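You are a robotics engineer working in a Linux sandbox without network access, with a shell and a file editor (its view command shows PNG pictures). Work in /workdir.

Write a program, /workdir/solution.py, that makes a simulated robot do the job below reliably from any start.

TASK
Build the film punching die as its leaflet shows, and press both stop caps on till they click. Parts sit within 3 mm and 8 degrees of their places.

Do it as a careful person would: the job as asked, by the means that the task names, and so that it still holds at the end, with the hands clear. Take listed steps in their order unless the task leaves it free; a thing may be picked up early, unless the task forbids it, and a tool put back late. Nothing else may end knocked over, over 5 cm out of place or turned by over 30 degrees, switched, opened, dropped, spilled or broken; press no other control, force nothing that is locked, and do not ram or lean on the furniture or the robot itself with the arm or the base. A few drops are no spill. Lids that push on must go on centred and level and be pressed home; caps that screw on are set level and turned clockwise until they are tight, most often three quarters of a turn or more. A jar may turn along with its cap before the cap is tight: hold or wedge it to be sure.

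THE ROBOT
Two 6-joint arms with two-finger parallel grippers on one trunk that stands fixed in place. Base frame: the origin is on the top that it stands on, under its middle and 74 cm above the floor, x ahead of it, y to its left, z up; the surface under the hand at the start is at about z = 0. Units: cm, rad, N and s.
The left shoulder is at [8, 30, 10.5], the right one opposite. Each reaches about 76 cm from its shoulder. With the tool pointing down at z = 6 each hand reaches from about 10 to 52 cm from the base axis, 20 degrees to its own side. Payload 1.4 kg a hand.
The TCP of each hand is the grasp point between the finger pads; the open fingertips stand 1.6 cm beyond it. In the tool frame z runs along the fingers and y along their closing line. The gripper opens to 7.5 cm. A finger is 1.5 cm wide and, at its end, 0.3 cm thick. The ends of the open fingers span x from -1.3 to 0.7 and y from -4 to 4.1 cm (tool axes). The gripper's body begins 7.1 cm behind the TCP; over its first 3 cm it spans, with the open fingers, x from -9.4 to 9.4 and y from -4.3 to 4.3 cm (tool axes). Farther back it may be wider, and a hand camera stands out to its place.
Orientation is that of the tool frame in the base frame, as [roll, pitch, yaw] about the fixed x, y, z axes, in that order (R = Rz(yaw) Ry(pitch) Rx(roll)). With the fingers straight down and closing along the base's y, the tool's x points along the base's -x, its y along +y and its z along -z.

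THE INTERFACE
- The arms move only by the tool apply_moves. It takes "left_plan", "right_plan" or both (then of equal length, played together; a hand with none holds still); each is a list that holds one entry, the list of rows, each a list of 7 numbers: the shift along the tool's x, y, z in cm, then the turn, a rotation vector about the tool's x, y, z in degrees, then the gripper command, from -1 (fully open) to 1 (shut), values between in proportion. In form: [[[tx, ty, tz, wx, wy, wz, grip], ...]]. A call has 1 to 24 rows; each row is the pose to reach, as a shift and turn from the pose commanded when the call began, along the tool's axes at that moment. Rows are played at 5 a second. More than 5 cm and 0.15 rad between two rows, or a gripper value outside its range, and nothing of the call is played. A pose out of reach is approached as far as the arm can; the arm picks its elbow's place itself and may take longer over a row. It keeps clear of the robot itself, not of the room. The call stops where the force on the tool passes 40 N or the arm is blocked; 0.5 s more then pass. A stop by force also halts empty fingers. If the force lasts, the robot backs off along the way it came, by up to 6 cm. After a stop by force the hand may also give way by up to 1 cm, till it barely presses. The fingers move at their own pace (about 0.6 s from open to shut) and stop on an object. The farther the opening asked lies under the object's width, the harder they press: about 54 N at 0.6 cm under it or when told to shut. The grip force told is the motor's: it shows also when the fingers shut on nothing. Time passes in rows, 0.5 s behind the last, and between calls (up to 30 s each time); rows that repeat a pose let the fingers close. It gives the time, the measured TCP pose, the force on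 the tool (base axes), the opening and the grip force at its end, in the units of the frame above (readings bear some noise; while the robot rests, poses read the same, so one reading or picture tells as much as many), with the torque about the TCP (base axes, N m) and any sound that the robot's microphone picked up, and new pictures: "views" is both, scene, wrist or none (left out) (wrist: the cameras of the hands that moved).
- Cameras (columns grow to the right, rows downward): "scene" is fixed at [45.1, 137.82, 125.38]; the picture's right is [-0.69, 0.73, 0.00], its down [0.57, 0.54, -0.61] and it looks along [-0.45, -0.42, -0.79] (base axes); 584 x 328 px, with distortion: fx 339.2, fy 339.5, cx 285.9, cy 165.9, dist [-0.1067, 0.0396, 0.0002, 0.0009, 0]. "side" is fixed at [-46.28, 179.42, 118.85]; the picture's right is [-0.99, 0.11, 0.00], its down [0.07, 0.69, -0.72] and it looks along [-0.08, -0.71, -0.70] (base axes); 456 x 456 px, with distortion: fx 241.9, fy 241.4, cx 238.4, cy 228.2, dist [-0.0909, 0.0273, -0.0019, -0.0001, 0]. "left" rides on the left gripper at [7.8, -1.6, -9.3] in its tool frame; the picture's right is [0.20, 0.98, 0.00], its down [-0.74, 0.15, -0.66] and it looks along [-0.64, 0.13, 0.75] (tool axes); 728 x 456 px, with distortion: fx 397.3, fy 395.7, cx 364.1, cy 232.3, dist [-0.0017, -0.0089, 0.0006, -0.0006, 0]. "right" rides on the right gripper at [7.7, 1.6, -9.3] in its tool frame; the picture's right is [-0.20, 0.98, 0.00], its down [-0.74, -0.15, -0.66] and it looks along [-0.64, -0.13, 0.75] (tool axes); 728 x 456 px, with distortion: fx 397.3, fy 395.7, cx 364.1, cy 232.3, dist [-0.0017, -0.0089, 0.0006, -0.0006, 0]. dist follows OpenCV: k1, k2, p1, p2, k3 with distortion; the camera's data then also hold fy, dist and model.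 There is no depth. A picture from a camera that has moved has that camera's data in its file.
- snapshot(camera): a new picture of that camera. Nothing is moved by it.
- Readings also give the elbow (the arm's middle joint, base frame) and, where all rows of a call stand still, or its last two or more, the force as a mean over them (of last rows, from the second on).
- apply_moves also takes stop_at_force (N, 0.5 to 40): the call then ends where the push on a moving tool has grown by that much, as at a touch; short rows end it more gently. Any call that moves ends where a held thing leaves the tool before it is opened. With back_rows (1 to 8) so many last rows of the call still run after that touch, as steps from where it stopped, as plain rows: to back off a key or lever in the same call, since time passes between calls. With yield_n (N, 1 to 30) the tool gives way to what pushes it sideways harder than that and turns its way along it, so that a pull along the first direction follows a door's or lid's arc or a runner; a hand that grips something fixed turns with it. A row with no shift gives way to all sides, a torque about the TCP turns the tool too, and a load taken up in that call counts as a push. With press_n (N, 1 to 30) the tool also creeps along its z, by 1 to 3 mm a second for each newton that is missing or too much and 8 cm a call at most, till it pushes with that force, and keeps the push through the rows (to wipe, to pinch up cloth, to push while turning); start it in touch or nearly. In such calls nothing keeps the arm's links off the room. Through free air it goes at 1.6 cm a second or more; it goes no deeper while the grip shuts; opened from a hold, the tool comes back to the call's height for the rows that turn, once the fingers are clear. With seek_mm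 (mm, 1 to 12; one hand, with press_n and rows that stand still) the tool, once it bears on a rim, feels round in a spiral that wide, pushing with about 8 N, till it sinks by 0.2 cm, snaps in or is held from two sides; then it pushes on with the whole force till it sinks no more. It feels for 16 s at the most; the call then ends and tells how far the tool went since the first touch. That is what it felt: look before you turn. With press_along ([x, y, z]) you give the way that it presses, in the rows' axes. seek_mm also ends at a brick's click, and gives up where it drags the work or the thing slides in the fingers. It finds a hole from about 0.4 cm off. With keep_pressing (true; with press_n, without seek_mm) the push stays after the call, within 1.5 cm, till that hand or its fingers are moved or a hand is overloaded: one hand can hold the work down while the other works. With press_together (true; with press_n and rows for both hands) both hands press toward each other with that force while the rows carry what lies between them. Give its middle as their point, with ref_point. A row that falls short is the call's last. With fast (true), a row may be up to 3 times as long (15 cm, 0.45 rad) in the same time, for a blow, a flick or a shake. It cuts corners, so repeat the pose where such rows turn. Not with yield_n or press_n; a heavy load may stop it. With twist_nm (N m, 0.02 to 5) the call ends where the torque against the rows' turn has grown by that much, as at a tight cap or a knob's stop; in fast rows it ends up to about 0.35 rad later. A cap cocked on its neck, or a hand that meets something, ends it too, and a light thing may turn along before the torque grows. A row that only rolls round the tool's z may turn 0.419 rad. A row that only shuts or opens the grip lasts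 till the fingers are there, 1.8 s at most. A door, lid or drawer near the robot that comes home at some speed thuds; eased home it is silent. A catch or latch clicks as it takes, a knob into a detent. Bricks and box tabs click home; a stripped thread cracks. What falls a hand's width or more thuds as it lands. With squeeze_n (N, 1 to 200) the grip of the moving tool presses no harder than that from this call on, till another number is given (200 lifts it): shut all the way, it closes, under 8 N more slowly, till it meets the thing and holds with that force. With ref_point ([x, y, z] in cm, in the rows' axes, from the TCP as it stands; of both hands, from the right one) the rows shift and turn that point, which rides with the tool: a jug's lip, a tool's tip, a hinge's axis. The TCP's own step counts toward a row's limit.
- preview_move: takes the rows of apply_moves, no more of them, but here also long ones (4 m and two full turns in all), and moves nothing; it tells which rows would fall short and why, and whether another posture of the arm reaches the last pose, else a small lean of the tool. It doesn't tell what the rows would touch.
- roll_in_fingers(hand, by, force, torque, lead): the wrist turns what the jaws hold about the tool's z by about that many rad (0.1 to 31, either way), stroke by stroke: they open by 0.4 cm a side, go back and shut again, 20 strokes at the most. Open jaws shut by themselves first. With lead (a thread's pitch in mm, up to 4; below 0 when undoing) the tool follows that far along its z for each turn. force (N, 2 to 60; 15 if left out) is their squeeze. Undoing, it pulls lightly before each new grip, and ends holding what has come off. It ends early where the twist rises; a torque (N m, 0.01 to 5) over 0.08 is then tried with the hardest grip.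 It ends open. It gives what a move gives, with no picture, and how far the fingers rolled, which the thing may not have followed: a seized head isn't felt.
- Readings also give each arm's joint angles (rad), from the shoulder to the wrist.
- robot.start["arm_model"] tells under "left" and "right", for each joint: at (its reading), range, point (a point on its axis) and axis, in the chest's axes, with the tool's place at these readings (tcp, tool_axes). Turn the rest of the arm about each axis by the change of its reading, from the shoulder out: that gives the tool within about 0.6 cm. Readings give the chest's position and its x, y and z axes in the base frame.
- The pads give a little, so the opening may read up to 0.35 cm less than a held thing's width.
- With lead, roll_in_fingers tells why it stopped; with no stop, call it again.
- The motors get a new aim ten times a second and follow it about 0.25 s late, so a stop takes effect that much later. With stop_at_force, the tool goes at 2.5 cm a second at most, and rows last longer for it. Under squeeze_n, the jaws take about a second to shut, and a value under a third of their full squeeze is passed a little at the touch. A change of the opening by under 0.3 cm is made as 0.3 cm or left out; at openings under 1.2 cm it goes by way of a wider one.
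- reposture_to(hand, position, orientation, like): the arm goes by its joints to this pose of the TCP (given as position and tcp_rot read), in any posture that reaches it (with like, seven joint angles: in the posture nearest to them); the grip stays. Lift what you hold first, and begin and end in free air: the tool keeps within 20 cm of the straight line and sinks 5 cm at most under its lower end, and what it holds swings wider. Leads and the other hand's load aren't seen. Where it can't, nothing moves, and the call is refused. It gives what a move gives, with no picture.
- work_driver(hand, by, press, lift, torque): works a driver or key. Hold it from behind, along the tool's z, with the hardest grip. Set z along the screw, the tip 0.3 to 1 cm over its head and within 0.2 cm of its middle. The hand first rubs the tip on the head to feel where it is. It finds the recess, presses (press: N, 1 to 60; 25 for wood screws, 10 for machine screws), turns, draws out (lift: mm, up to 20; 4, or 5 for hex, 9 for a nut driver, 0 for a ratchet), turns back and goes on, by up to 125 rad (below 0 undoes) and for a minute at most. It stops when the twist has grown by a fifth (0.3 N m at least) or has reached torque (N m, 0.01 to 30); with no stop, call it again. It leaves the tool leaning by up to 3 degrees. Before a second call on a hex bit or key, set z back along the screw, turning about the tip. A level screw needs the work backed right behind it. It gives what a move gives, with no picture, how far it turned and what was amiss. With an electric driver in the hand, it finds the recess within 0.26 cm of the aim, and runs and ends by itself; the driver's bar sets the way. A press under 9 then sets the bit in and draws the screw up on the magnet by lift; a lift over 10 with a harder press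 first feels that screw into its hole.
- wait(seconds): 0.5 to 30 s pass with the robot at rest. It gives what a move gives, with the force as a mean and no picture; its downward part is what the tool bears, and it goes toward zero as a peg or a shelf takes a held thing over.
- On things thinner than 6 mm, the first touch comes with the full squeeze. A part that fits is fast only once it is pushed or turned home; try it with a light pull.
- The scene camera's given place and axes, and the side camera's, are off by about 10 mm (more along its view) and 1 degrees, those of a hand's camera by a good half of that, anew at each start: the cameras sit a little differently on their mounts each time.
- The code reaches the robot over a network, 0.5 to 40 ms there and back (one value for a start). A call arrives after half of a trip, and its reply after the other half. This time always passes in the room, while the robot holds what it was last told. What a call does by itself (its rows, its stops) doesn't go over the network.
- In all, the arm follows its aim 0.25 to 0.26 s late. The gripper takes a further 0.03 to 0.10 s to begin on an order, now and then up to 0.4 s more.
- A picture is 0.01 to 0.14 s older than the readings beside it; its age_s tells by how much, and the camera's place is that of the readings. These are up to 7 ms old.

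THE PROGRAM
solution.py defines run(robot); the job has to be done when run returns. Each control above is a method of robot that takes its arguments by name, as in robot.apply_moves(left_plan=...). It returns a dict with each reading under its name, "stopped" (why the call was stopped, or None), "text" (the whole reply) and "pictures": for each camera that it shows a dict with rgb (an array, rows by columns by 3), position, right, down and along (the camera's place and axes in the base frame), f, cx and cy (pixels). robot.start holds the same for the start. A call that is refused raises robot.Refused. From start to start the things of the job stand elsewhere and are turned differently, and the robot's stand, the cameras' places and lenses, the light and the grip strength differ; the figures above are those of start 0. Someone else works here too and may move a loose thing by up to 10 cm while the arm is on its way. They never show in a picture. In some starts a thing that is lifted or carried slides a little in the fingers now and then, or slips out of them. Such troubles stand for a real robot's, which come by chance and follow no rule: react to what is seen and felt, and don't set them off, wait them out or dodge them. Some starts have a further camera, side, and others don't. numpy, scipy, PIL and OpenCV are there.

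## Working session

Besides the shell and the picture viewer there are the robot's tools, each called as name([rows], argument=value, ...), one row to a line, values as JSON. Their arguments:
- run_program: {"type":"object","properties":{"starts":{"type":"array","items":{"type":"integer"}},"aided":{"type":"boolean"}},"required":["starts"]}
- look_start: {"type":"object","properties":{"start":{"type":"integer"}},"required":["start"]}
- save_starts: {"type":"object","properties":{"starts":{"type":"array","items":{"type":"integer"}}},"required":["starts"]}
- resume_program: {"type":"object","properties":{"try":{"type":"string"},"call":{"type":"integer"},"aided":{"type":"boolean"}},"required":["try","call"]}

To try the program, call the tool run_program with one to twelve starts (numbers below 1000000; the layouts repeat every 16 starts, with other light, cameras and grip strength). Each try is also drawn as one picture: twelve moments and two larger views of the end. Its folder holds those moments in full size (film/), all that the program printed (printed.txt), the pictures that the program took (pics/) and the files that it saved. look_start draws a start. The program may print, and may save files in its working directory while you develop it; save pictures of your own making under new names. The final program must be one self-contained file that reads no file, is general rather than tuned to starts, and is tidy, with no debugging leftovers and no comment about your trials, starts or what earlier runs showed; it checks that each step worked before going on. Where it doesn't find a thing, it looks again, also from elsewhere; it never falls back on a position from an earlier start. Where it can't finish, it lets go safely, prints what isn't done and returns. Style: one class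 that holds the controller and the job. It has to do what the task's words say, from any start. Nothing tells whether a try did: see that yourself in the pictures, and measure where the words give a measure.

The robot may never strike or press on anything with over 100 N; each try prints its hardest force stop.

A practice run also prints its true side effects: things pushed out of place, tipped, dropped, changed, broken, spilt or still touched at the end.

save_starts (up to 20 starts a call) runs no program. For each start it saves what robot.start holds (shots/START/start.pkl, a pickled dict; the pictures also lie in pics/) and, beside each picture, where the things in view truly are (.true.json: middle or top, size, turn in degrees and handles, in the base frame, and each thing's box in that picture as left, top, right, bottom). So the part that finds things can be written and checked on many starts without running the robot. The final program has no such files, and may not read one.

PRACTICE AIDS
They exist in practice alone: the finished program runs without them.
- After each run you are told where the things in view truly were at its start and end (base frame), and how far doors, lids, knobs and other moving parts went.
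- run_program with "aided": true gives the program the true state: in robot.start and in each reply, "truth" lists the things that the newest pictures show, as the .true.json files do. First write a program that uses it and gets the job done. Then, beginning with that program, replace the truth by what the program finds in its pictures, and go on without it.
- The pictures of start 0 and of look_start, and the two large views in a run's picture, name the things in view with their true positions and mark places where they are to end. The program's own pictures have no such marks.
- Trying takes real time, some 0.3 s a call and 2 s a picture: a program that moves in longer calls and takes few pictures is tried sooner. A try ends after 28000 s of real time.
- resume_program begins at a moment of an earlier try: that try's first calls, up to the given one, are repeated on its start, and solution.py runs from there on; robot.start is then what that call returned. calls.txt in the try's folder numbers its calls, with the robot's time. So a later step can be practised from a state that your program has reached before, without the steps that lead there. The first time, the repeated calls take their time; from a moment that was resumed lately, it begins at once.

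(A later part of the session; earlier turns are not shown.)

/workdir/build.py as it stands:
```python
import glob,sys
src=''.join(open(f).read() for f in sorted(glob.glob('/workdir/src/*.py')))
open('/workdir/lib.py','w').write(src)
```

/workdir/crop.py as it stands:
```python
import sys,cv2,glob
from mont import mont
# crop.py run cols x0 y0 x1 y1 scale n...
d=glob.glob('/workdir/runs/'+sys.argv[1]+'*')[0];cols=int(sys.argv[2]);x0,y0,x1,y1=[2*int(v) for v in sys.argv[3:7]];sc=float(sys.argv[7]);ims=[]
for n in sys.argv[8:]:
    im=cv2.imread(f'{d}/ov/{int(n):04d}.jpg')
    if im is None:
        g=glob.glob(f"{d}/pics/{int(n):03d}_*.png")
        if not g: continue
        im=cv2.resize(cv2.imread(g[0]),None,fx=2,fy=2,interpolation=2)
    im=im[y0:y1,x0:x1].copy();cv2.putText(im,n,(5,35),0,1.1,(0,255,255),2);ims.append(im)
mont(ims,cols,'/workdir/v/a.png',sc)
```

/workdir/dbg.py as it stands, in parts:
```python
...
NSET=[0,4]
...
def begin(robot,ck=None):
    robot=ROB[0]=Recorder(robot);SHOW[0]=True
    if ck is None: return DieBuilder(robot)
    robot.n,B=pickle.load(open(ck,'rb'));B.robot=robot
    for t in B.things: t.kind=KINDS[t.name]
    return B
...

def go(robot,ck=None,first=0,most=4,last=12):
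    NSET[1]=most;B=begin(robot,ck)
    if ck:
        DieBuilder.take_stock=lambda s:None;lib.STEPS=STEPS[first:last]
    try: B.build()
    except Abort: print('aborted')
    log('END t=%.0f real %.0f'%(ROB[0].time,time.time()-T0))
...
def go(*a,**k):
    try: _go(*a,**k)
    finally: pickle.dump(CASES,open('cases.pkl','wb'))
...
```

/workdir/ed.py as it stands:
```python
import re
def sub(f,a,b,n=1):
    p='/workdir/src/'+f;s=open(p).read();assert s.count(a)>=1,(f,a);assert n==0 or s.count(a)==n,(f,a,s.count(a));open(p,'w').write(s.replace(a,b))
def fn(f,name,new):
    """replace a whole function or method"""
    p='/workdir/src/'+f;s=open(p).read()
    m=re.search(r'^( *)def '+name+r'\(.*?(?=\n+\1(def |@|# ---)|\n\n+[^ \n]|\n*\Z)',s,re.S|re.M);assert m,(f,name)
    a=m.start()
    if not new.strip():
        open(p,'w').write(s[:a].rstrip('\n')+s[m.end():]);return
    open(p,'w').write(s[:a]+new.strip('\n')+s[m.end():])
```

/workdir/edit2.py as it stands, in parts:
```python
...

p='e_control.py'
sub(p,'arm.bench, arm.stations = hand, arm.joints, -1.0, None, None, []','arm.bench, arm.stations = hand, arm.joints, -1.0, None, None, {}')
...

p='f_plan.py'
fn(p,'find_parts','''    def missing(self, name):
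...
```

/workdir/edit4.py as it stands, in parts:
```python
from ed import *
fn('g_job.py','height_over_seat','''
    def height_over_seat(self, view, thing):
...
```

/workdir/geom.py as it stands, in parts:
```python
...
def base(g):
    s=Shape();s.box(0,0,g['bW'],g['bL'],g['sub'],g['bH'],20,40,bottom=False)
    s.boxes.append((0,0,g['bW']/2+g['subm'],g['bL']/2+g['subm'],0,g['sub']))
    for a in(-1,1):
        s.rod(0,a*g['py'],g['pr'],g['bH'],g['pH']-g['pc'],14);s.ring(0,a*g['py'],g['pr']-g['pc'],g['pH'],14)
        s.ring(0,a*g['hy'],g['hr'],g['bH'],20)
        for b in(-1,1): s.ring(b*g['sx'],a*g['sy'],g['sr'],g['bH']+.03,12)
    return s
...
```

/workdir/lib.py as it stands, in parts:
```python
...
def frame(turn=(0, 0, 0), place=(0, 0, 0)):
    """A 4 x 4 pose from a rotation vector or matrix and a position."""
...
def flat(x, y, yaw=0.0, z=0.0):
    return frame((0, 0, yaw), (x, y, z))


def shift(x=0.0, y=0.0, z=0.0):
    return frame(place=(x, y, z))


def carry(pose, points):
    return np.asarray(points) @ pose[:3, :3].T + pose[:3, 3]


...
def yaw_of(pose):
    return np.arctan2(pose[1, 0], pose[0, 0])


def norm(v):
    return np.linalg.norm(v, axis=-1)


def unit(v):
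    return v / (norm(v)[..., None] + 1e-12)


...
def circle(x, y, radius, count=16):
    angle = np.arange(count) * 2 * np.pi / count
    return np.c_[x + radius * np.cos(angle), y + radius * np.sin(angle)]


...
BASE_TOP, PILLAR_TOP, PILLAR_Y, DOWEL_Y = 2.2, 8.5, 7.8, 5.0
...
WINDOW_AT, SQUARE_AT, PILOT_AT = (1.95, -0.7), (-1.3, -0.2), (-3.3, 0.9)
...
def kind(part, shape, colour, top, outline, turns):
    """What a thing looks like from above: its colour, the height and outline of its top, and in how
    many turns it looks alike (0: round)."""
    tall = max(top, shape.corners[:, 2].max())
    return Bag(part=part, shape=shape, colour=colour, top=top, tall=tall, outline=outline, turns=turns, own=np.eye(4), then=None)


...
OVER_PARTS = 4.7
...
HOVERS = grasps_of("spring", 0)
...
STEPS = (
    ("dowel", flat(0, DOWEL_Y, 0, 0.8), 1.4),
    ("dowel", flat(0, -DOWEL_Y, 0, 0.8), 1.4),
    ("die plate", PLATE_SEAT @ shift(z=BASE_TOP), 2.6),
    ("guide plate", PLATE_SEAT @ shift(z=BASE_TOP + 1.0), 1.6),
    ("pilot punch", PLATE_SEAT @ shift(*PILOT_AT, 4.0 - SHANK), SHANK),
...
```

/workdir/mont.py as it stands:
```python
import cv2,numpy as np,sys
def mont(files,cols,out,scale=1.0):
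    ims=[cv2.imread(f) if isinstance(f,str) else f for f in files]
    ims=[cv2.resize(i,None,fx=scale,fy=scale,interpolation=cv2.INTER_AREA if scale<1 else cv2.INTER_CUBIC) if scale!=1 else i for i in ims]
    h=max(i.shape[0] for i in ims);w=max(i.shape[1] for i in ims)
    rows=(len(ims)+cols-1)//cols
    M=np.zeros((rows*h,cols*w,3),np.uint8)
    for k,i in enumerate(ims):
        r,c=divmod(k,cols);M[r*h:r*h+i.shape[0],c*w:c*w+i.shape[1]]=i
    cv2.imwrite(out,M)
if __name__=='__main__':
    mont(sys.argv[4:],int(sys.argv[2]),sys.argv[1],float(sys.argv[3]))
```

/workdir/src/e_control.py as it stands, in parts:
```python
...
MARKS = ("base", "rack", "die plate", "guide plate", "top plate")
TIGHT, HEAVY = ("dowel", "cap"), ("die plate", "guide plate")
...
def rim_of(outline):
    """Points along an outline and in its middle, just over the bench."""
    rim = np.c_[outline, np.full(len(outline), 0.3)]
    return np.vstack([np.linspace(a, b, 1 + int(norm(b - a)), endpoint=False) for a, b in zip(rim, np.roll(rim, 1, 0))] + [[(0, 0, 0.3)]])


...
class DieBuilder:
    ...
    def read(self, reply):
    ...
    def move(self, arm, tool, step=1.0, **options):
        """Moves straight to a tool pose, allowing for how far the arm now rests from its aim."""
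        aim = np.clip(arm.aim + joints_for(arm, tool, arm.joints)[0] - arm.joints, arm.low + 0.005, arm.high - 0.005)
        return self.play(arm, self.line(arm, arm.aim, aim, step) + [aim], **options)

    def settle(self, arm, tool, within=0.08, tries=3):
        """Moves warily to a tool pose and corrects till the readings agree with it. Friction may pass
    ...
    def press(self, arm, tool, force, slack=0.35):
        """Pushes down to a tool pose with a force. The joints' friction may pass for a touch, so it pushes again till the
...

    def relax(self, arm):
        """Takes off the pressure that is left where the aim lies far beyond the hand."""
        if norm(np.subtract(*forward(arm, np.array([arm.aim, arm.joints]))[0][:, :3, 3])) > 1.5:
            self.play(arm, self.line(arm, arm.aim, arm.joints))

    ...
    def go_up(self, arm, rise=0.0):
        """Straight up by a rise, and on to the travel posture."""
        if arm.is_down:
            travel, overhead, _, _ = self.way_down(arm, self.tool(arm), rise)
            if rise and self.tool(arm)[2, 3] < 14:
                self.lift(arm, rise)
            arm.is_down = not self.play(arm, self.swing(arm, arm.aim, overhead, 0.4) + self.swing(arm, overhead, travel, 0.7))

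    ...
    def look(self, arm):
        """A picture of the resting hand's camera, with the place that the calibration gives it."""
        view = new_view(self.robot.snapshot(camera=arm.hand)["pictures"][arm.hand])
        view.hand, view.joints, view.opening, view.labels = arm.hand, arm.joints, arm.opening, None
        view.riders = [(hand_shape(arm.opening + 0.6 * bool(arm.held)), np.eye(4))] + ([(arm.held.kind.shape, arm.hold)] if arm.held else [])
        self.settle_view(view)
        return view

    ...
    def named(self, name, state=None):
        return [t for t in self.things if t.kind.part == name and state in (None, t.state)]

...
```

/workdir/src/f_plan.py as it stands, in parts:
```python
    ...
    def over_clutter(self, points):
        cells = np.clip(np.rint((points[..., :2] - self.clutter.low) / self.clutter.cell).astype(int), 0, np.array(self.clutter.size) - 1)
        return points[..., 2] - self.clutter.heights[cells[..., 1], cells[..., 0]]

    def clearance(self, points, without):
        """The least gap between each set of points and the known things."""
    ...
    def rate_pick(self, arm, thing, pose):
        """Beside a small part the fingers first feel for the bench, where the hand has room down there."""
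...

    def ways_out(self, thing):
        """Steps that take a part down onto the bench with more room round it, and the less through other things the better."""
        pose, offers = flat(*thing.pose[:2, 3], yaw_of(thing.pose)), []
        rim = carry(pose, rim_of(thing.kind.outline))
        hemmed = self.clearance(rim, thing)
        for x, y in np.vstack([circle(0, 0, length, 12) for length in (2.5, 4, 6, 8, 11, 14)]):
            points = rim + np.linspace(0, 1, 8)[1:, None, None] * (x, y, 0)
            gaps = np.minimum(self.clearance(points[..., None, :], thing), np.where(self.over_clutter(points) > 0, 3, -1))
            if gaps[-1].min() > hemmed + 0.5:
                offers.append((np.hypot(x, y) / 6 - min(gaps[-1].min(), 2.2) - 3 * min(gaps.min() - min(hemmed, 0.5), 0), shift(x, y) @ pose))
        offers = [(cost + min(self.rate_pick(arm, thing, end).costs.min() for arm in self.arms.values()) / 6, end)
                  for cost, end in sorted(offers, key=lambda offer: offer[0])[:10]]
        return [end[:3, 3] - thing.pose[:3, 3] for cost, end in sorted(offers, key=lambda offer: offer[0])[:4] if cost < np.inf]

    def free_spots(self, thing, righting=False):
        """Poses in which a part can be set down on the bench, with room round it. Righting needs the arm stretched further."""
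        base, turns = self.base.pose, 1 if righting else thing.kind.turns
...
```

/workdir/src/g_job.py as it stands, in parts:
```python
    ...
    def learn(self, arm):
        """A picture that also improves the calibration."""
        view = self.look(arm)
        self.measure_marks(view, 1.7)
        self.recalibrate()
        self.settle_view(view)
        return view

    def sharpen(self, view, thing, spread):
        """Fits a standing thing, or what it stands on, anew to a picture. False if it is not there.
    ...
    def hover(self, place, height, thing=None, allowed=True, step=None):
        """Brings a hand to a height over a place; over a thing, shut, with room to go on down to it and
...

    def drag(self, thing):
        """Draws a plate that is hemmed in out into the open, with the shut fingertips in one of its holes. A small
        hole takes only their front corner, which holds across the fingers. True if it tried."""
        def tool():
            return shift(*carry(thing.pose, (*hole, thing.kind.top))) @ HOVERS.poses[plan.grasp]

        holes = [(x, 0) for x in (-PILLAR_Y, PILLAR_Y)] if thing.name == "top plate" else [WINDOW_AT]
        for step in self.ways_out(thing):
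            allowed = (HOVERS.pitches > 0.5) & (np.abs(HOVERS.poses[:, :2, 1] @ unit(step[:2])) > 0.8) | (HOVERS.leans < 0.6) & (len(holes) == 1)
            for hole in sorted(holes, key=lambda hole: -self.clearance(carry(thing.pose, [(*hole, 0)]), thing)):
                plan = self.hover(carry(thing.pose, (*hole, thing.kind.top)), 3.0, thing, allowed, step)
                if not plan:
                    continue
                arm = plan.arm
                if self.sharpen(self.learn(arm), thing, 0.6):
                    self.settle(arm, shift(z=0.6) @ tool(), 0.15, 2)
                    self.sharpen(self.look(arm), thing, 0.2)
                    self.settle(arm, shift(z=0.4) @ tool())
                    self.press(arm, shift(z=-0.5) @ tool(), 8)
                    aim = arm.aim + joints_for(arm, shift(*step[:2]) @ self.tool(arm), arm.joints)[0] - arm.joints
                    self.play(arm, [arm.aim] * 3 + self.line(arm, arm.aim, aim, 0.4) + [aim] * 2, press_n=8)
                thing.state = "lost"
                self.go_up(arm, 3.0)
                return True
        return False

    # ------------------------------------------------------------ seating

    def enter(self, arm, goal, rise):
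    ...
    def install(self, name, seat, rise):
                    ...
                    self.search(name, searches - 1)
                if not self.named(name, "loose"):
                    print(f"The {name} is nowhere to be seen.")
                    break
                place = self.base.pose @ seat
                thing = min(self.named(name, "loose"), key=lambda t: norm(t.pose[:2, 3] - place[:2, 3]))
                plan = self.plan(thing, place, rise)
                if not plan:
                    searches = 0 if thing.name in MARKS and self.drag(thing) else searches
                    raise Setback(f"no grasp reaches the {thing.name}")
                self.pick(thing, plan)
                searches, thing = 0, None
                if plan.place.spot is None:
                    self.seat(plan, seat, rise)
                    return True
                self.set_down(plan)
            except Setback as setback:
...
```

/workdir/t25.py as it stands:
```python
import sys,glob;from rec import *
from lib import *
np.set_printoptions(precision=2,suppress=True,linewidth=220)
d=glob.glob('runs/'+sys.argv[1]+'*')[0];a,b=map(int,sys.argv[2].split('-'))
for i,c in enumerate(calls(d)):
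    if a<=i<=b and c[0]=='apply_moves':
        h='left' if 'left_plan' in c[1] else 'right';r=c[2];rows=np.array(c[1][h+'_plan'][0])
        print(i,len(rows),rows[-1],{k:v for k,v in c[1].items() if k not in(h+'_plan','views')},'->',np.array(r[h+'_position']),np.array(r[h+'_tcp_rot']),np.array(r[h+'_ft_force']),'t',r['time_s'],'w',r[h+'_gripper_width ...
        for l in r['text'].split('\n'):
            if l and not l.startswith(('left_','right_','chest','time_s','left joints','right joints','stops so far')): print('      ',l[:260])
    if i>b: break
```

```bash
cd /workdir; python3 t25.py 042_start272 152-162 | cut -c1-260; python3 t25.py 042_start269 195-202 | cut -c1-260; python3 t25.py 042_start271 689-696 | cut -c1-260; python3 crop.py 042_start272 2 150 100 600 400 0.7 149 150 153 154 155 156
```

```text
152 6 [-0.1   0.07  2.34 -0.28 -0.24  0.16  1.  ] {'stop_at_force': 15} -> [34.98 39.23  3.4 ] [-3.14  0.03 -2.91] [-0.3 -0.4  1.4] t 270.4 w 0.0
153 2 [ 0.18  0.06  0.13 -0.06  0.22 -0.01  1.  ] {'stop_at_force': 15} -> [34.76 39.19  3.13] [-3.14  0.03 -2.91] [0.2 0.3 1.1] t 271.3 w 0.0
155 2 [-0.    0.11  0.08 -0.06 -0.   -0.02  1.  ] {'stop_at_force': 15} -> [34.7  39.28  3.06] [-3.14  0.03 -2.91] [ 1.1 -0.7  0.2] t 272.4 w 0.0
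156 21 [ 0.08 -0.03  3.95 -0.06  0.05 -0.01  1.  ] {'stop_at_force': 8} -> [34.69 39.35  2.1 ] [ 3.14  0.02 -2.91] [5.4 1.3 0.1] t 275.2 w 0.0
       stopped in row 11 (left hand): the force on the tool changed by as much as was asked; the commanded pose now lies on the row's line, as far along as the tool got
157 16 [ 0.03 -0.07  2.98  0.12 -0.17 -0.01  1.  ] {'stop_at_force': 8} -> [34.6  39.24  2.  ] [ 3.14  0.02 -2.91] [1.1 0.6 0.7] t 276.9 w 0.0
       stopped in row 6 (left hand): the force on the tool changed by as much as was asked; the commanded pose now lies on the row's line, as far along as the tool got
158 12 [-1.74  1.83  0.01 -0.08 -0.04  0.    1.  ] {'press_n': 8} -> [34.66 39.76  1.83] [-3.09 -0.03 -2.92] [-3.7 -4.6  9.5] t 279.9 w 0.0
159 9 [ 1.5  -1.34 -3.26  2.95  2.92  0.04  1.  ] {} -> [34.73 39.68  2.94] [-3.09 -0.03 -2.92] [-3.3 -2.5 -1.1] t 282.4 w 0.0
160 5 [ 0.26 -0.02 -1.92 -0.23 -0.27  0.01  1.  ] {} -> [34.63 39.69  4.89] [-3.09 -0.03 -2.91] [ 0.1 -1.4 -0.1] t 284.0 w 0.0
161 10 [  8.21  -0.69 -10.32  -3.26  -7.09   0.16   1.  ] {} -> [26.88 37.82 15.66] [ 3.13  0.1  -2.92] [2.8 0.8 2.2] t 286.5 w 0.0
162 22 [ -6.43   1.88 -10.54 -32.31   7.21 115.23   1.  ] {} -> [31.55 40.74 26.71] [ 2.88 -0.51  1.4 ] [-0.2  0.9  0.7] t 291.5 w 0.0
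195 2 [ 0.    0.1  -0.03 -0.17  0.11  0.18  1.  ] {'stop_at_force': 15} -> [34.84  6.37  3.17] [3.13 0.   0.96] [-1.6  0.8  0.2] t 325.4 w 0.0
196 21 [ 0.05  0.    3.94 -0.02  0.12  0.18  1.  ] {'stop_at_force': 8} -> [34.8   6.65  2.17] [ 3.14 -0.01  0.96] [-2.2  1.2 -1.4] t 328.4 w 0.0
       stopped in row 13 (left hand): the force on the tool changed by as much as was asked; the commanded pose now lies on the row's line, as far along as the tool got
197 16 [-0.22  0.18  2.93 -0.19 -0.39  0.29  1.  ] {'stop_at_force': 8} -> [34.79  6.51  1.99] [ 3.14 -0.01  0.96] [ 4.1 -2.8  0.2] t 330.5 w 0.0
       stopped in row 8 (left hand): the force on the tool changed by as much as was asked; the commanded pose now lies on the row's line, as far along as the tool got
198 15 [-0.1   0.11  2.75 -0.25 -0.51  0.    1.  ] {'stop_at_force': 8} -> [34.83  6.52  1.95] [ 3.13 -0.01  0.96] [ 1.9 -1.4  1.5] t 332.2 w 0.0
       stopped in row 6 (left hand): the force on the tool changed by as much as was asked; the commanded pose now lies on the row's line, as far along as the tool got
199 24 [ 8.05 -0.48  0.07  0.13  0.15  0.    1.  ] {'press_n': 8} -> [37.28  9.1   1.78] [3.08 0.15 0.91] [-4.8 -8.  10.2] t 337.6 w 0.0
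200 2 [ 0.  0. -0. -0. -0.  0.  1.] {'press_n': 8} -> [37.4   9.19  1.81] [3.08 0.14 0.91] [-6.  -8.2  9.8] t 338.5 w 0.0
201 11 [-4.35  1.06 -3.33 -3.05 -8.94  2.63  1.  ] {} -> [37.23  9.02  3.23] [3.09 0.16 0.91] [ 0.   0.  -0.8] t 341.2 w 0.0
202 4 [ 0.    0.02 -1.63 -0.37  0.74  0.04  1.  ] {} -> [37.36  9.2   4.71] [3.08 0.15 0.91] [ 1.8 -1.4 -1.1] t 342.5 w 0.0
690 2 [ 0.06 -0.05  0.24 -0.25  0.   -0.1   1.  ] {'stop_at_force': 15} -> [33.52 24.07  4.88] [3.12 0.59 2.06] [0.  0.7 1.5] t 1059.7 w 0.0
691 21 [ 2.15 -0.14  3.29 -0.08  0.09 -0.04  1.  ] {'stop_at_force': 8} -> [33.59 24.08  3.77] [3.12 0.59 2.06] [2.7 1.7 0.5] t 1062.2 w 0.0
       stopped in row 10 (left hand): the force on the tool changed by as much as was asked; the commanded pose now lies on the row's line, as far along as the tool got
692 16 [ 1.58 -0.15  2.35  0.1   0.26  0.06  1.  ] {'stop_at_force': 8} -> [33.59 24.07  3.76] [3.12 0.59 2.06] [-0.3  0.   0.1] t 1063.7 w 0.0
       stopped in row 5 (left hand): the force on the tool changed by as much as was asked; the commanded pose now lies on the row's line, as far along as the tool got
693 16 [-1.56  3.51  1.14 -0.03 -0.01  0.01  1.  ] {'press_n': 8} -> [34.23 24.    3.7 ] [-3.03  0.52  2.16] [-9.   3.5 11.9] t 1067.5 w 0.0
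694 10 [-0.62 -2.92 -3.72  4.66  3.99 -5.06  1.  ] {} -> [34.28 23.69  6.27] [-3.02  0.51  2.17] [ 0.2  0.5 -1.5] t 1070.0 w 0.0
695 2 [ 0.03  0.05 -0.55 -0.25 -0.74  0.26  1.  ] {} -> [34.28 23.95  6.84] [-3.03  0.52  2.16] [1.2 0.2 0.6] t 1070.9 w 0.0
696 13 [  2.55  -0.58 -13.46 -10.95  26.85  -1.93   1.  ] {} -> [30.03 31.84 17.31] [3.07 0.06 2.19] [-4.1  0.9 -4.6] t 1074.2 w 0.0[ WARN:0@0.011] global loadsave.cpp:275 findDecoder imread_('/workdir/runs/042_start272/ov/0149.jpg'): can't open/read file: check file path/integrity
[ WARN:0@0.035] global loadsave.cpp:275 findDecoder imread_('/workdir/runs/042_start272/ov/0150.jpg'): can't open/read file: check file path/integrity
[ WARN:0@0.036] global loadsave.cpp:275 findDecoder imread_('/workdir/runs/042_start272/ov/0153.jpg'): can't open/read file: check file path/integrity
[ WARN:0@0.044] global loadsave.cpp:275 findDecoder imread_('/workdir/runs/042_start272/ov/0155.jpg'): can't open/read file: check file path/integrity
[ WARN:0@0.044] global loadsave.cpp:275 findDecoder imread_('/workdir/runs/042_start272/ov/0156.jpg'): can't open/read file: check file path/integrity
```

```bash
cd /workdir; python3 - <<'EOF'
from ed import *
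fn('g_job.py','drag','''    def drag(self, thing):
        """Shifts a part that no grasp reaches out into the open with the shut fingertips: a plate by one of its holes, a small
        part from behind. A pillar's hole takes only their front corner, which holds across the fingers. True if it tried."""
        def tool():
            return shift(*carry(thing.pose, point)) @ HOVERS.poses[plan.grasp]

        for step in self.ways_out(thing):
            back, sideways = -unit(step) @ thing.pose[:3, :2], np.abs(HOVERS.poses[:, :3, 1] @ unit(step)) > 0.8
            if thing.name in HEAVY:
                points, allowed = [(*WINDOW_AT, thing.kind.top)], HOVERS.leans < 0.6
            elif thing.name in MARKS:
                points, allowed = [(x, 0, thing.kind.top) for x in (-PILLAR_Y, PILLAR_Y)], sideways & (HOVERS.pitches > 0.5)
            else:
                points, allowed = [(*back * (0.9 + (thing.kind.outline @ back).max()), 0.2)], sideways & (HOVERS.leans < 0.6)
            for point in sorted(points, key=lambda point: -self.clearance(carry(thing.pose, [point]), thing)):
                plan = self.hover(carry(thing.pose, point), OVER_PARTS, thing, allowed, step)
                if not plan:
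                    continue
                if self.sharpen(self.learn(plan.arm), thing, 0.6):
                    self.settle(plan.arm, shift(z=0.8) @ tool(), 0.15, 2)
                    self.sharpen(self.look(plan.arm), thing, 0.2)
                    self.settle(plan.arm, shift(z=0.4) @ tool())
                    self.slide(plan.arm, shift(*step + unit(step)) @ tool())
                thing.state = "lost"
                self.go_up(plan.arm, OVER_PARTS)
                return True
        return False
''')
sub('e_control.py','''    def relax(self, arm):''','''    def slide(self, arm, tool):
        """Takes the fingertips over what is under them to a tool pose, in short legs. They only just touch, since the wrist
        gives way to their friction."""
        for _ in range(8):
            self.press(arm, shift(z=-0.3) @ self.tool(arm), 8)
            place = self.tool(arm)[:3, 3]
            rest = (tool[:3, 3] - place) * (1, 1, 0)
            if rest @ (tool[:3, 3] - first) < 0.5 * norm(tool[:3, 3] - first):
                break
            self.move(arm, frame(tool[:3, :3], place + unit(rest) * min(norm(rest) + 1, 4)), 0.4, stop_at_force=20)

    def relax(self, arm):'''.replace('''            if rest @ (tool[:3, 3] - first) < 0.5 * norm(tool[:3, 3] - first):
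''','''            if norm(rest) < 0.8:
'''))
fn('f_plan.py','ways_out','''    def ways_out(self, thing):
        """Level steps that take a part out onto the bench, where an arm is at ease and there is more room round it.
        The less they go through other things, the better."""
        pose, offers = flat(*thing.pose[:2, 3], yaw_of(thing.pose)), []
        rim = carry(pose, rim_of(thing.kind.outline))
        hemmed = self.clearance(rim, thing)
        for x, y in np.vstack([circle(0, 0, length, 12) for length in (3, 4.5, 6, 8, 11, 14)]):
            points, end = rim + np.linspace(0, 1, 8)[1:, None, None] * (x, y, 0), shift(x, y) @ pose
            gaps = np.minimum(self.clearance(points[..., None, :], thing), np.where(self.over_clutter(points) > 0, 3, -1))
            strain = min(abs(norm(arm.points[0, :2] - end[:2, 3]) - 28) for arm in self.arms.values())
            if gaps[-1].min() > min(hemmed + 0.5, 2):
                offers.append(((np.hypot(x, y) + strain) / 6 - gaps[-1].min() - 3 * min(gaps.min() - min(hemmed, 0.5), 0), end))
        offers = [(cost + min(self.rate_pick(arm, thing, end).costs.min() for arm in self.arms.values()) / 6 + self.whim * self.random.random(), end)
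                  for cost, end in sorted(offers, key=lambda offer: offer[0])[:12]]
        return [end[:3, 3] - pose[:3, 3] for cost, end in sorted(offers, key=lambda offer: offer[0])[:6] if cost < np.inf]
''')
sub('g_job.py','searches = 0 if thing.name in MARKS and self.drag(thing) else searches','searches = 0 if self.drag(thing) else searches')
s=open('dbg.py').read()
s=s.replace('''def go(robot,ck=None,first=0,most=4,last=12):
    NSET[1]=most;B=begin(robot,ck)
''','''def go(robot,ck=None,first=0,most=4,last=12,lost=None):
    NSET[1]=most;B=begin(robot,ck)
    if lost is not None:
        ROB[0].n=lost;B.read(robot.start)
        for A in B.arms.values(): A.aim=A.joints
        pl=(B.base.pose@STEPS[first][1])[:2,3];t=min(B.named(STEPS[first][0],'loose'),key=lambda t:norm(t.pose[:2,3]-pl));t.state='lost';t.pose=flat(*pl)
''')
open('dbg.py','w').write(s)
EOF
python3 build.py
cat > solution.py <<'EOF'
import sys; sys.path.insert(0,'/workdir')
from dbg import *
def run(robot):
    s=os.getcwd().split('start')[-1].split('_')[0]
    k,n={'272':(2,136),'271':(9,673),'277':(5,462)}[s]
    go(robot,f'/workdir/runs/042_start{s}/ck_{k}.pkl',k,most=5,last=k+1,lost=n)
EOF
```

```text
(no output)
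```

resume_program(try="042_start272", call=136, aided=true)

```text
start 272: the program ran to its end; ended at 430 s after 111 calls; force stops 0; side effects: none; picture: runs/043_start272/film.png
truly, at the start (base frame, cm): black die plate middle [34.2, 64.0, 0.5], turned 168.0 degrees; brass guide plate middle [10.4, 52.2, 0.4], turned 57.0 degrees; red top plate middle [40.8, 29.3, 0.6], turned 58.0 degrees; window punch middle [40.3, 52.3, 1.7], turned 51.0 degrees; yellow die spring middle [13.7, 26.8, 1.9], turned -72.0 degrees; black stop cap middle [48.5, 12.4, 0.9], turned 107.0 degrees; black stop cap middle [39.5, 10.8, 0.9], turned -126.0 degrees; silver thumb nut middle [28.0, -24.6, 4.9], turned -90.0 degrees; scrap tray middle [31.5, -39.0, 1.1], turned -90.0 degrees; black front bezel middle [28.0, -19.0, 3.8], turned -90.0 degrees; new screen middle [28.0, -19.0, 2.6], turned -90.0 degrees; panel back case middle [28.0, -19.0, 2.9], turned -90.0 degrees; silver thumb nut middle [28.0, -13.4, 4.9], turned -90.0 degrees; display leaflet middle [58.9, -19.0, 13.3], turned -90.0 degrees; punching die leaflet middle [61.6, 36.2, 13.3], turned -88.0 degrees; cracked screen middle [25.5, 0.5, 1.6], turned -87.0 degrees
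truly, at the end (base frame, cm): black die plate middle [27.6, 40.5, 2.7], turned -90.0 degrees; brass guide plate middle [10.4, 52.2, 0.4], turned 57.0 degrees; red top plate middle [40.8, 29.3, 0.6], turned 58.0 degrees; window punch middle [40.3, 52.3, 1.7], turned 51.0 degrees; steel dowel middle [27.5, 45.5, 2.8], turned -137.0 degrees; yellow die spring middle [13.7, 26.8, 1.9], turned -72.0 degrees; steel dowel middle [27.5, 35.5, 2.8], turned 15.0 degrees; black front bezel middle [28.0, -19.0, 3.8], turned -90.0 degrees; new screen middle [28.0, -19.0, 2.6], turned -90.0 degrees; panel back case middle [28.0, -19.0, 2.9], turned -90.0 degrees; silver thumb nut middle [28.0, -13.4, 4.9], turned -90.0 degrees; scrap tray middle [31.5, -39.0, 1.1], turned -90.0 degrees; display leaflet middle [58.9, -19.0, 13.3], turned -90.0 degrees; cracked screen middle [25.5, 0.5, 1.6], turned -87.0 degrees; punching die leaflet middle [61.6, 36.2, 13.3], turned -88.0 degrees
Trying again: no grasp reaches the die plate.
The die is built and both caps have clicked.
```

resume_program(try="042_start277", call=462, aided=true)

```text
start 277: the program ran to its end; ended at 1061 s after 205 calls; force stops 0; side effects: none; picture: runs/044_start277/film.png
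truly, at the start (base frame, cm): black die plate middle [26.0, 60.5, 0.5], turned 130.0 degrees; brass guide plate middle [13.0, 45.6, 0.4], turned -73.0 degrees; red top plate middle [38.7, 54.0, 0.6], turned -91.0 degrees; window punch middle [39.0, 26.0, 1.7], turned 60.0 degrees; yellow die spring middle [49.0, 12.4, 1.9], turned 126.0 degrees; black stop cap middle [39.5, 40.1, 0.9], turned 122.0 degrees; scrap tray middle [31.5, -39.0, 1.1], turned -90.0 degrees; black front bezel middle [28.0, -19.0, 3.8], turned -90.0 degrees; display leaflet middle [58.9, -19.0, 13.3], turned -90.0 degrees; punching die leaflet middle [59.2, 42.2, 13.3], turned -82.0 degrees; cracked screen middle [25.5, 0.5, 1.6], turned -87.0 degrees
truly, at the end (base frame, cm): black die plate middle [27.5, 40.5, 2.7], turned -90.0 degrees; brass guide plate middle [27.5, 40.5, 3.6], turned -90.0 degrees; red top plate middle [38.7, 54.0, 0.6], turned -91.0 degrees; window punch middle [39.0, 26.0, 1.7], turned 60.0 degrees; square punch middle [27.3, 41.8, 4.2], turned 0.0 degrees; pilot punch middle [28.4, 43.8, 4.2], turned -22.0 degrees; steel dowel middle [27.5, 45.5, 2.8], turned -137.0 degrees; steel dowel middle [27.5, 35.5, 2.8], turned 15.0 degrees; yellow die spring middle [16.0, 11.8, 1.9], turned -131.0 degrees; black stop cap middle [39.5, 40.1, 0.9], turned 122.0 degrees; black stop cap middle [14.8, 28.2, 0.9], turned -94.0 degrees; black front bezel middle [28.0, -19.0, 3.8], turned -90.0 degrees; scrap tray middle [31.5, -39.0, 1.1], turned -90.0 degrees; display leaflet middle [58.9, -19.0, 13.3], turned -90.0 degrees; punching die leaflet middle [59.2, 42.2, 13.3], turned -82.0 degrees
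Trying again: no grasp reaches the lying square punch.
The die is built and both caps have clicked.
```

resume_program(try="042_start271", call=673, aided=true)

```text
start 271: the program ran to its end; ended at 1158 s after 79 calls; force stops 0; side effects: none; picture: runs/045_start271/film.png
truly, at the start (base frame, cm): black die plate middle [8.8, 14.6, 0.5], turned -2.0 degrees; brass guide plate middle [28.1, 31.2, 0.4], turned -45.0 degrees; red top plate middle [39.0, 11.5, 0.6], turned -89.0 degrees; window punch middle [44.8, -9.9, 1.7], turned 39.0 degrees; square punch middle [39.6, -10.6, 1.7], turned 173.0 degrees; yellow die spring middle [45.0, 12.1, 1.9], turned 90.0 degrees; yellow die spring middle [13.9, 6.0, 1.9], turned 44.0 degrees; cracked screen middle [25.5, -29.5, 1.6], turned -87.0 degrees; black front bezel middle [28.0, -49.0, 3.8], turned -90.0 degrees; new screen middle [28.0, -49.0, 2.6], turned -90.0 degrees; panel back case middle [28.0, -49.0, 2.9], turned -90.0 degrees; display leaflet middle [58.9, -49.0, 13.3], turned -90.0 degrees; blue plug middle [29.9, 54.3, 0.6], turned -180.0 degrees; red plug middle [34.0, 56.3, 0.6], turned 180.0 degrees; punching die leaflet middle [59.0, 5.3, 13.3], turned -89.0 degrees; black plug middle [25.8, 55.5, 0.6], turned 180.0 degrees
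truly, at the end (base frame, cm): black die plate middle [27.5, 10.5, 2.7], turned -90.0 degrees; brass guide plate middle [27.5, 10.5, 3.6], turned -90.0 degrees; red top plate middle [27.5, 10.5, 6.6], turned -90.0 degrees; window punch middle [26.8, 8.5, 4.2], turned 90.0 degrees; yellow die spring middle [27.5, 2.8, 4.1], turned 75.0 degrees; yellow die spring middle [27.5, 18.4, 4.1], turned -46.0 degrees; black stop cap middle [39.7, -4.7, 0.9], turned -168.0 degrees; black stop cap middle [45.2, 0.5, 0.9], turned -24.0 degrees; cracked screen middle [25.5, -29.5, 1.6], turned -87.0 degrees; silver thumb nut middle [28.0, -43.4, 4.9], turned -90.0 degrees; black front bezel middle [28.0, -49.0, 3.8], turned -90.0 degrees; clear cover window middle [28.0, -49.0, 3.2], turned -90.0 degrees; new screen middle [28.0, -49.0, 2.6], turned -90.0 degrees; panel back case middle [28.0, -49.0, 2.9], turned -90.0 degrees; silver thumb nut middle [28.0, -54.6, 4.9], turned -90.0 degrees; yellow plug middle [21.7, 53.5, 0.6], turned 180.0 degrees
Trying again: no grasp reaches the top plate.
The die is built and both caps have clicked.
```

```bash
cd /workdir; for r in 043_start272 044_start277 045_start271; do echo == $r; W=200 ./lg $r 'fit|offset|>>' | cut -c1-190 | head -48; done
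```

```text
== 043_start272
[136] STEP 2 die plate t=0 real 192
[136] SEARCH die plate 0
[147] THINGS [('die plate', 'loose', [34.5, 41.3])]
[147] PLAN none
[147] DRAG TRUE [35.4, 40.9, 0.5] yaw -90.0 tilt 0
[147] WAYS die plate [34.5  41.27  0.  ] [0. 0. 1.] [array([2.6, 1.5, 0. ]), array([1.5, 2.6, 0. ]), array([12.12,  7.  ,  0.  ])]
[156]   press 8 dz -0.95 F [-1.1  0.6  0.1]
[160]   press 8 dz 0.18 F [ 0.3 -0.4  1.4]
[164]   press 8 dz 0.33 F [4.3 1.4 1.1]
[168]   press 8 dz 0.18 F [ 0.2 -0.2  0.2]
[171]   press 8 dz 0.31 F [4.  2.  1.6]
[174]   press 8 dz 0.29 F [0.4 1.1 1.4]
[176]   press 8 dz 0.34 F [ 0.2 -0.7  0.3]
[179]   press 8 dz 0.32 F [-0.4 -0.3  1.4]
[182] DRAGGED True
[182] SEARCH die plate 0
[192] THINGS [('die plate', 'loose', [36.1, 42.2])]
[194] PLAN die plate [36.13 42.17] left cost 3.6 pitch 0.00 grasp 24 24 
[206] PICKED width 5.59 hold (-0.08 0.00 -0.11|0.0 -0.4 0.0)
[207] LOW 7
[224]   press 10 dz 0.13 F [ 0.8 -0.5 -0.5]
[237]   press 10 dz -2.48 F [ 0.3 -0.6 -0.1]
[238] ENTERED
[239]   press 12 dz 0.02 F [ 0.4 -1.   1.2]
[243] HEIGHT die plate 0.02 TRUE [27.6, 40.5, 2.7] yaw -90.0 tilt 0
[247] END t=430 real 405
== 044_start277
[462] STEP 5 square punch t=0 real 658
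[462] SEARCH square punch 0
[472] CHANGES [array([21.51, 34.22,  0.  ]), array([30.85, 48.49,  2.18])]
[478] IDENTIFIED [21.51 34.22  0.  ] lying square punch [21.7  34.52] 175 TRUE [21.2, 34.6, 0.8] yaw -95.0 tilt 90
[484] PLAN none
[484] DRAG TRUE [21.2, 34.6, 0.8] yaw -95.0 tilt 90
[484] WAYS lying square punch [21.7  34.52  0.  ] [0. 0. 1.] [array([-3. ,  5.2,  0. ]), array([-3.9 ,  2.25,  0.  ]), array([-4.  ,  6.93,  0.  ]), array([-3.,  0.,  0.]), array([-2.6,  1.5
[496]   press 8 dz -0.44 F [-0.7  0.6  0.4]
[499]   press 8 dz -0.03 F [-2.1  1.2  1. ]
[502]   press 8 dz 0.17 F [ 1.6 -0.5  2.3]
[505]   press 8 dz 0.04 F [-0.4 -0.7  0.8]
[508]   press 8 dz 0.01 F [-0.5  0.6 -0.8]
[511]   press 8 dz 0.09 F [ 1.2 -1.6  3.4]
[513]   press 8 dz 0.30 F [ 0.5 -2.4  2.4]
[515]   press 8 dz 0.30 F [ 0.6 -2.   2.5]
[518] DRAGGED True
[520] SEARCH square punch 0
[527] CHANGES [array([19.14, 37.09,  0.  ]), array([28.8 , 30.56,  2.2 ])]
[536] IDENTIFIED [19.14 37.09  0.  ] lying square punch [19.6  37.46] -120 TRUE [19.0, 37.4, 0.8] yaw -30.0 tilt 90
[540] PLAN lying square punch [19.6  37.46] left cost 2.8 pitch 0.00 grasp 6 6 STAGE [16.   56.24] lying square punch
[548]   press 9 dz 0.07 F [ 0.7 -1.8  0.1]
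[555] PICKED width 1.38 hold (0.08 0.00 0.00|0.0 -0.0 0.0)
[555] SET DOWN
[563]   press 8 dz 0.28 F [1.1 1.4 0.9]
[571] PLAN lying square punch [16.13 56.3 ] left cost 6.5 pitch -0.62 grasp 5 5 STAGE [28.75 58.23] square punch
[583]   press 9 dz 0.42 F [-0.4  0.   0.8]
[590] PICKED width 1.40 hold (-0.07 0.00 -0.06|0.0 0.2 0.0)
[590] SET DOWN
[599]   press 8 dz 0.21 F [ 0.4 -4.7  0.3]
[608] IDENTIFIED [28.02 58.31  0.  ] square punch [28.22 58.55] 90 TRUE [27.5, 58.6, 1.7] yaw 91.0 tilt 0
[610] PLAN square punch [28.22 58.55] left cost 4.2 pitch 0.00 grasp 24 0 
[620]   press 9 dz 0.13 F [3.8 4.6 0.7]
[627] PICKED width 1.43 hold (0.05 0.00 0.04|-0.0 0.3 -0.0)
[645]   press 10 dz 0.11 F [ 0.5 -1.1  0. ]
[657]   press 10 dz -1.43 F [1.4 0.3 1.6]
[658] ENTERED
[659]   press 12 dz 0.06 F [ 0.  -2.   3.1]
[663] HEIGHT square punch 0.05 TRUE [27.3, 41.8, 4.2] yaw 0.0 tilt 0
[667] END t=1060 real 986
== 045_start271
[673] STEP 9 top plate t=0 real 910
[673] SEARCH top plate 0
[682] THINGS [('top plate', 'loose', [32.1, 16.7])]
[682] PLAN none
[682] DRAG TRUE [33.1, 16.2, 1.9] yaw -90.0 tilt 36
[682] WAYS top plate [32.08 16.7   1.11] [0.59 0.01 0.81] [array([5.2, 3. , 0. ]), array([4.5, 0. , 0. ]), array([6., 0., 0.]), array([3.9 , 2.25, 0.  ]), array([ 5.2, -3. ,  0. ]), array([6
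[695]   press 8 dz -0.56 F [0.  0.  0.5]
[698]   press 8 dz -1.50 F [2.  0.7 0.9]
[700]   press 8 dz 0.29 F [0.  0.4 1. ]
[702] DRAGGED True
[702] SEARCH top plate 0
[712] THINGS [('top plate', 'loose', [33.0, 16.9])]
[714] PLAN top plate [33.05 16.86] left cost 8.1 pitch 0.55 grasp 15 15 
[728] PICKED width 4.74 hold (0.22 0.00 0.31|0.0 0.0 0.0)
[742]   press 10 dz -2.48 F [ 0.5  1.2 -0.4]
[743] ENTERED
[744]   press 10 dz -0.01 F [-0.4  0.5 -0.3]
[748] HEIGHT top plate -0.01 TRUE [27.5, 10.5, 6.6] yaw -90.0 tilt 0
[752] END t=1158 real 1042
```

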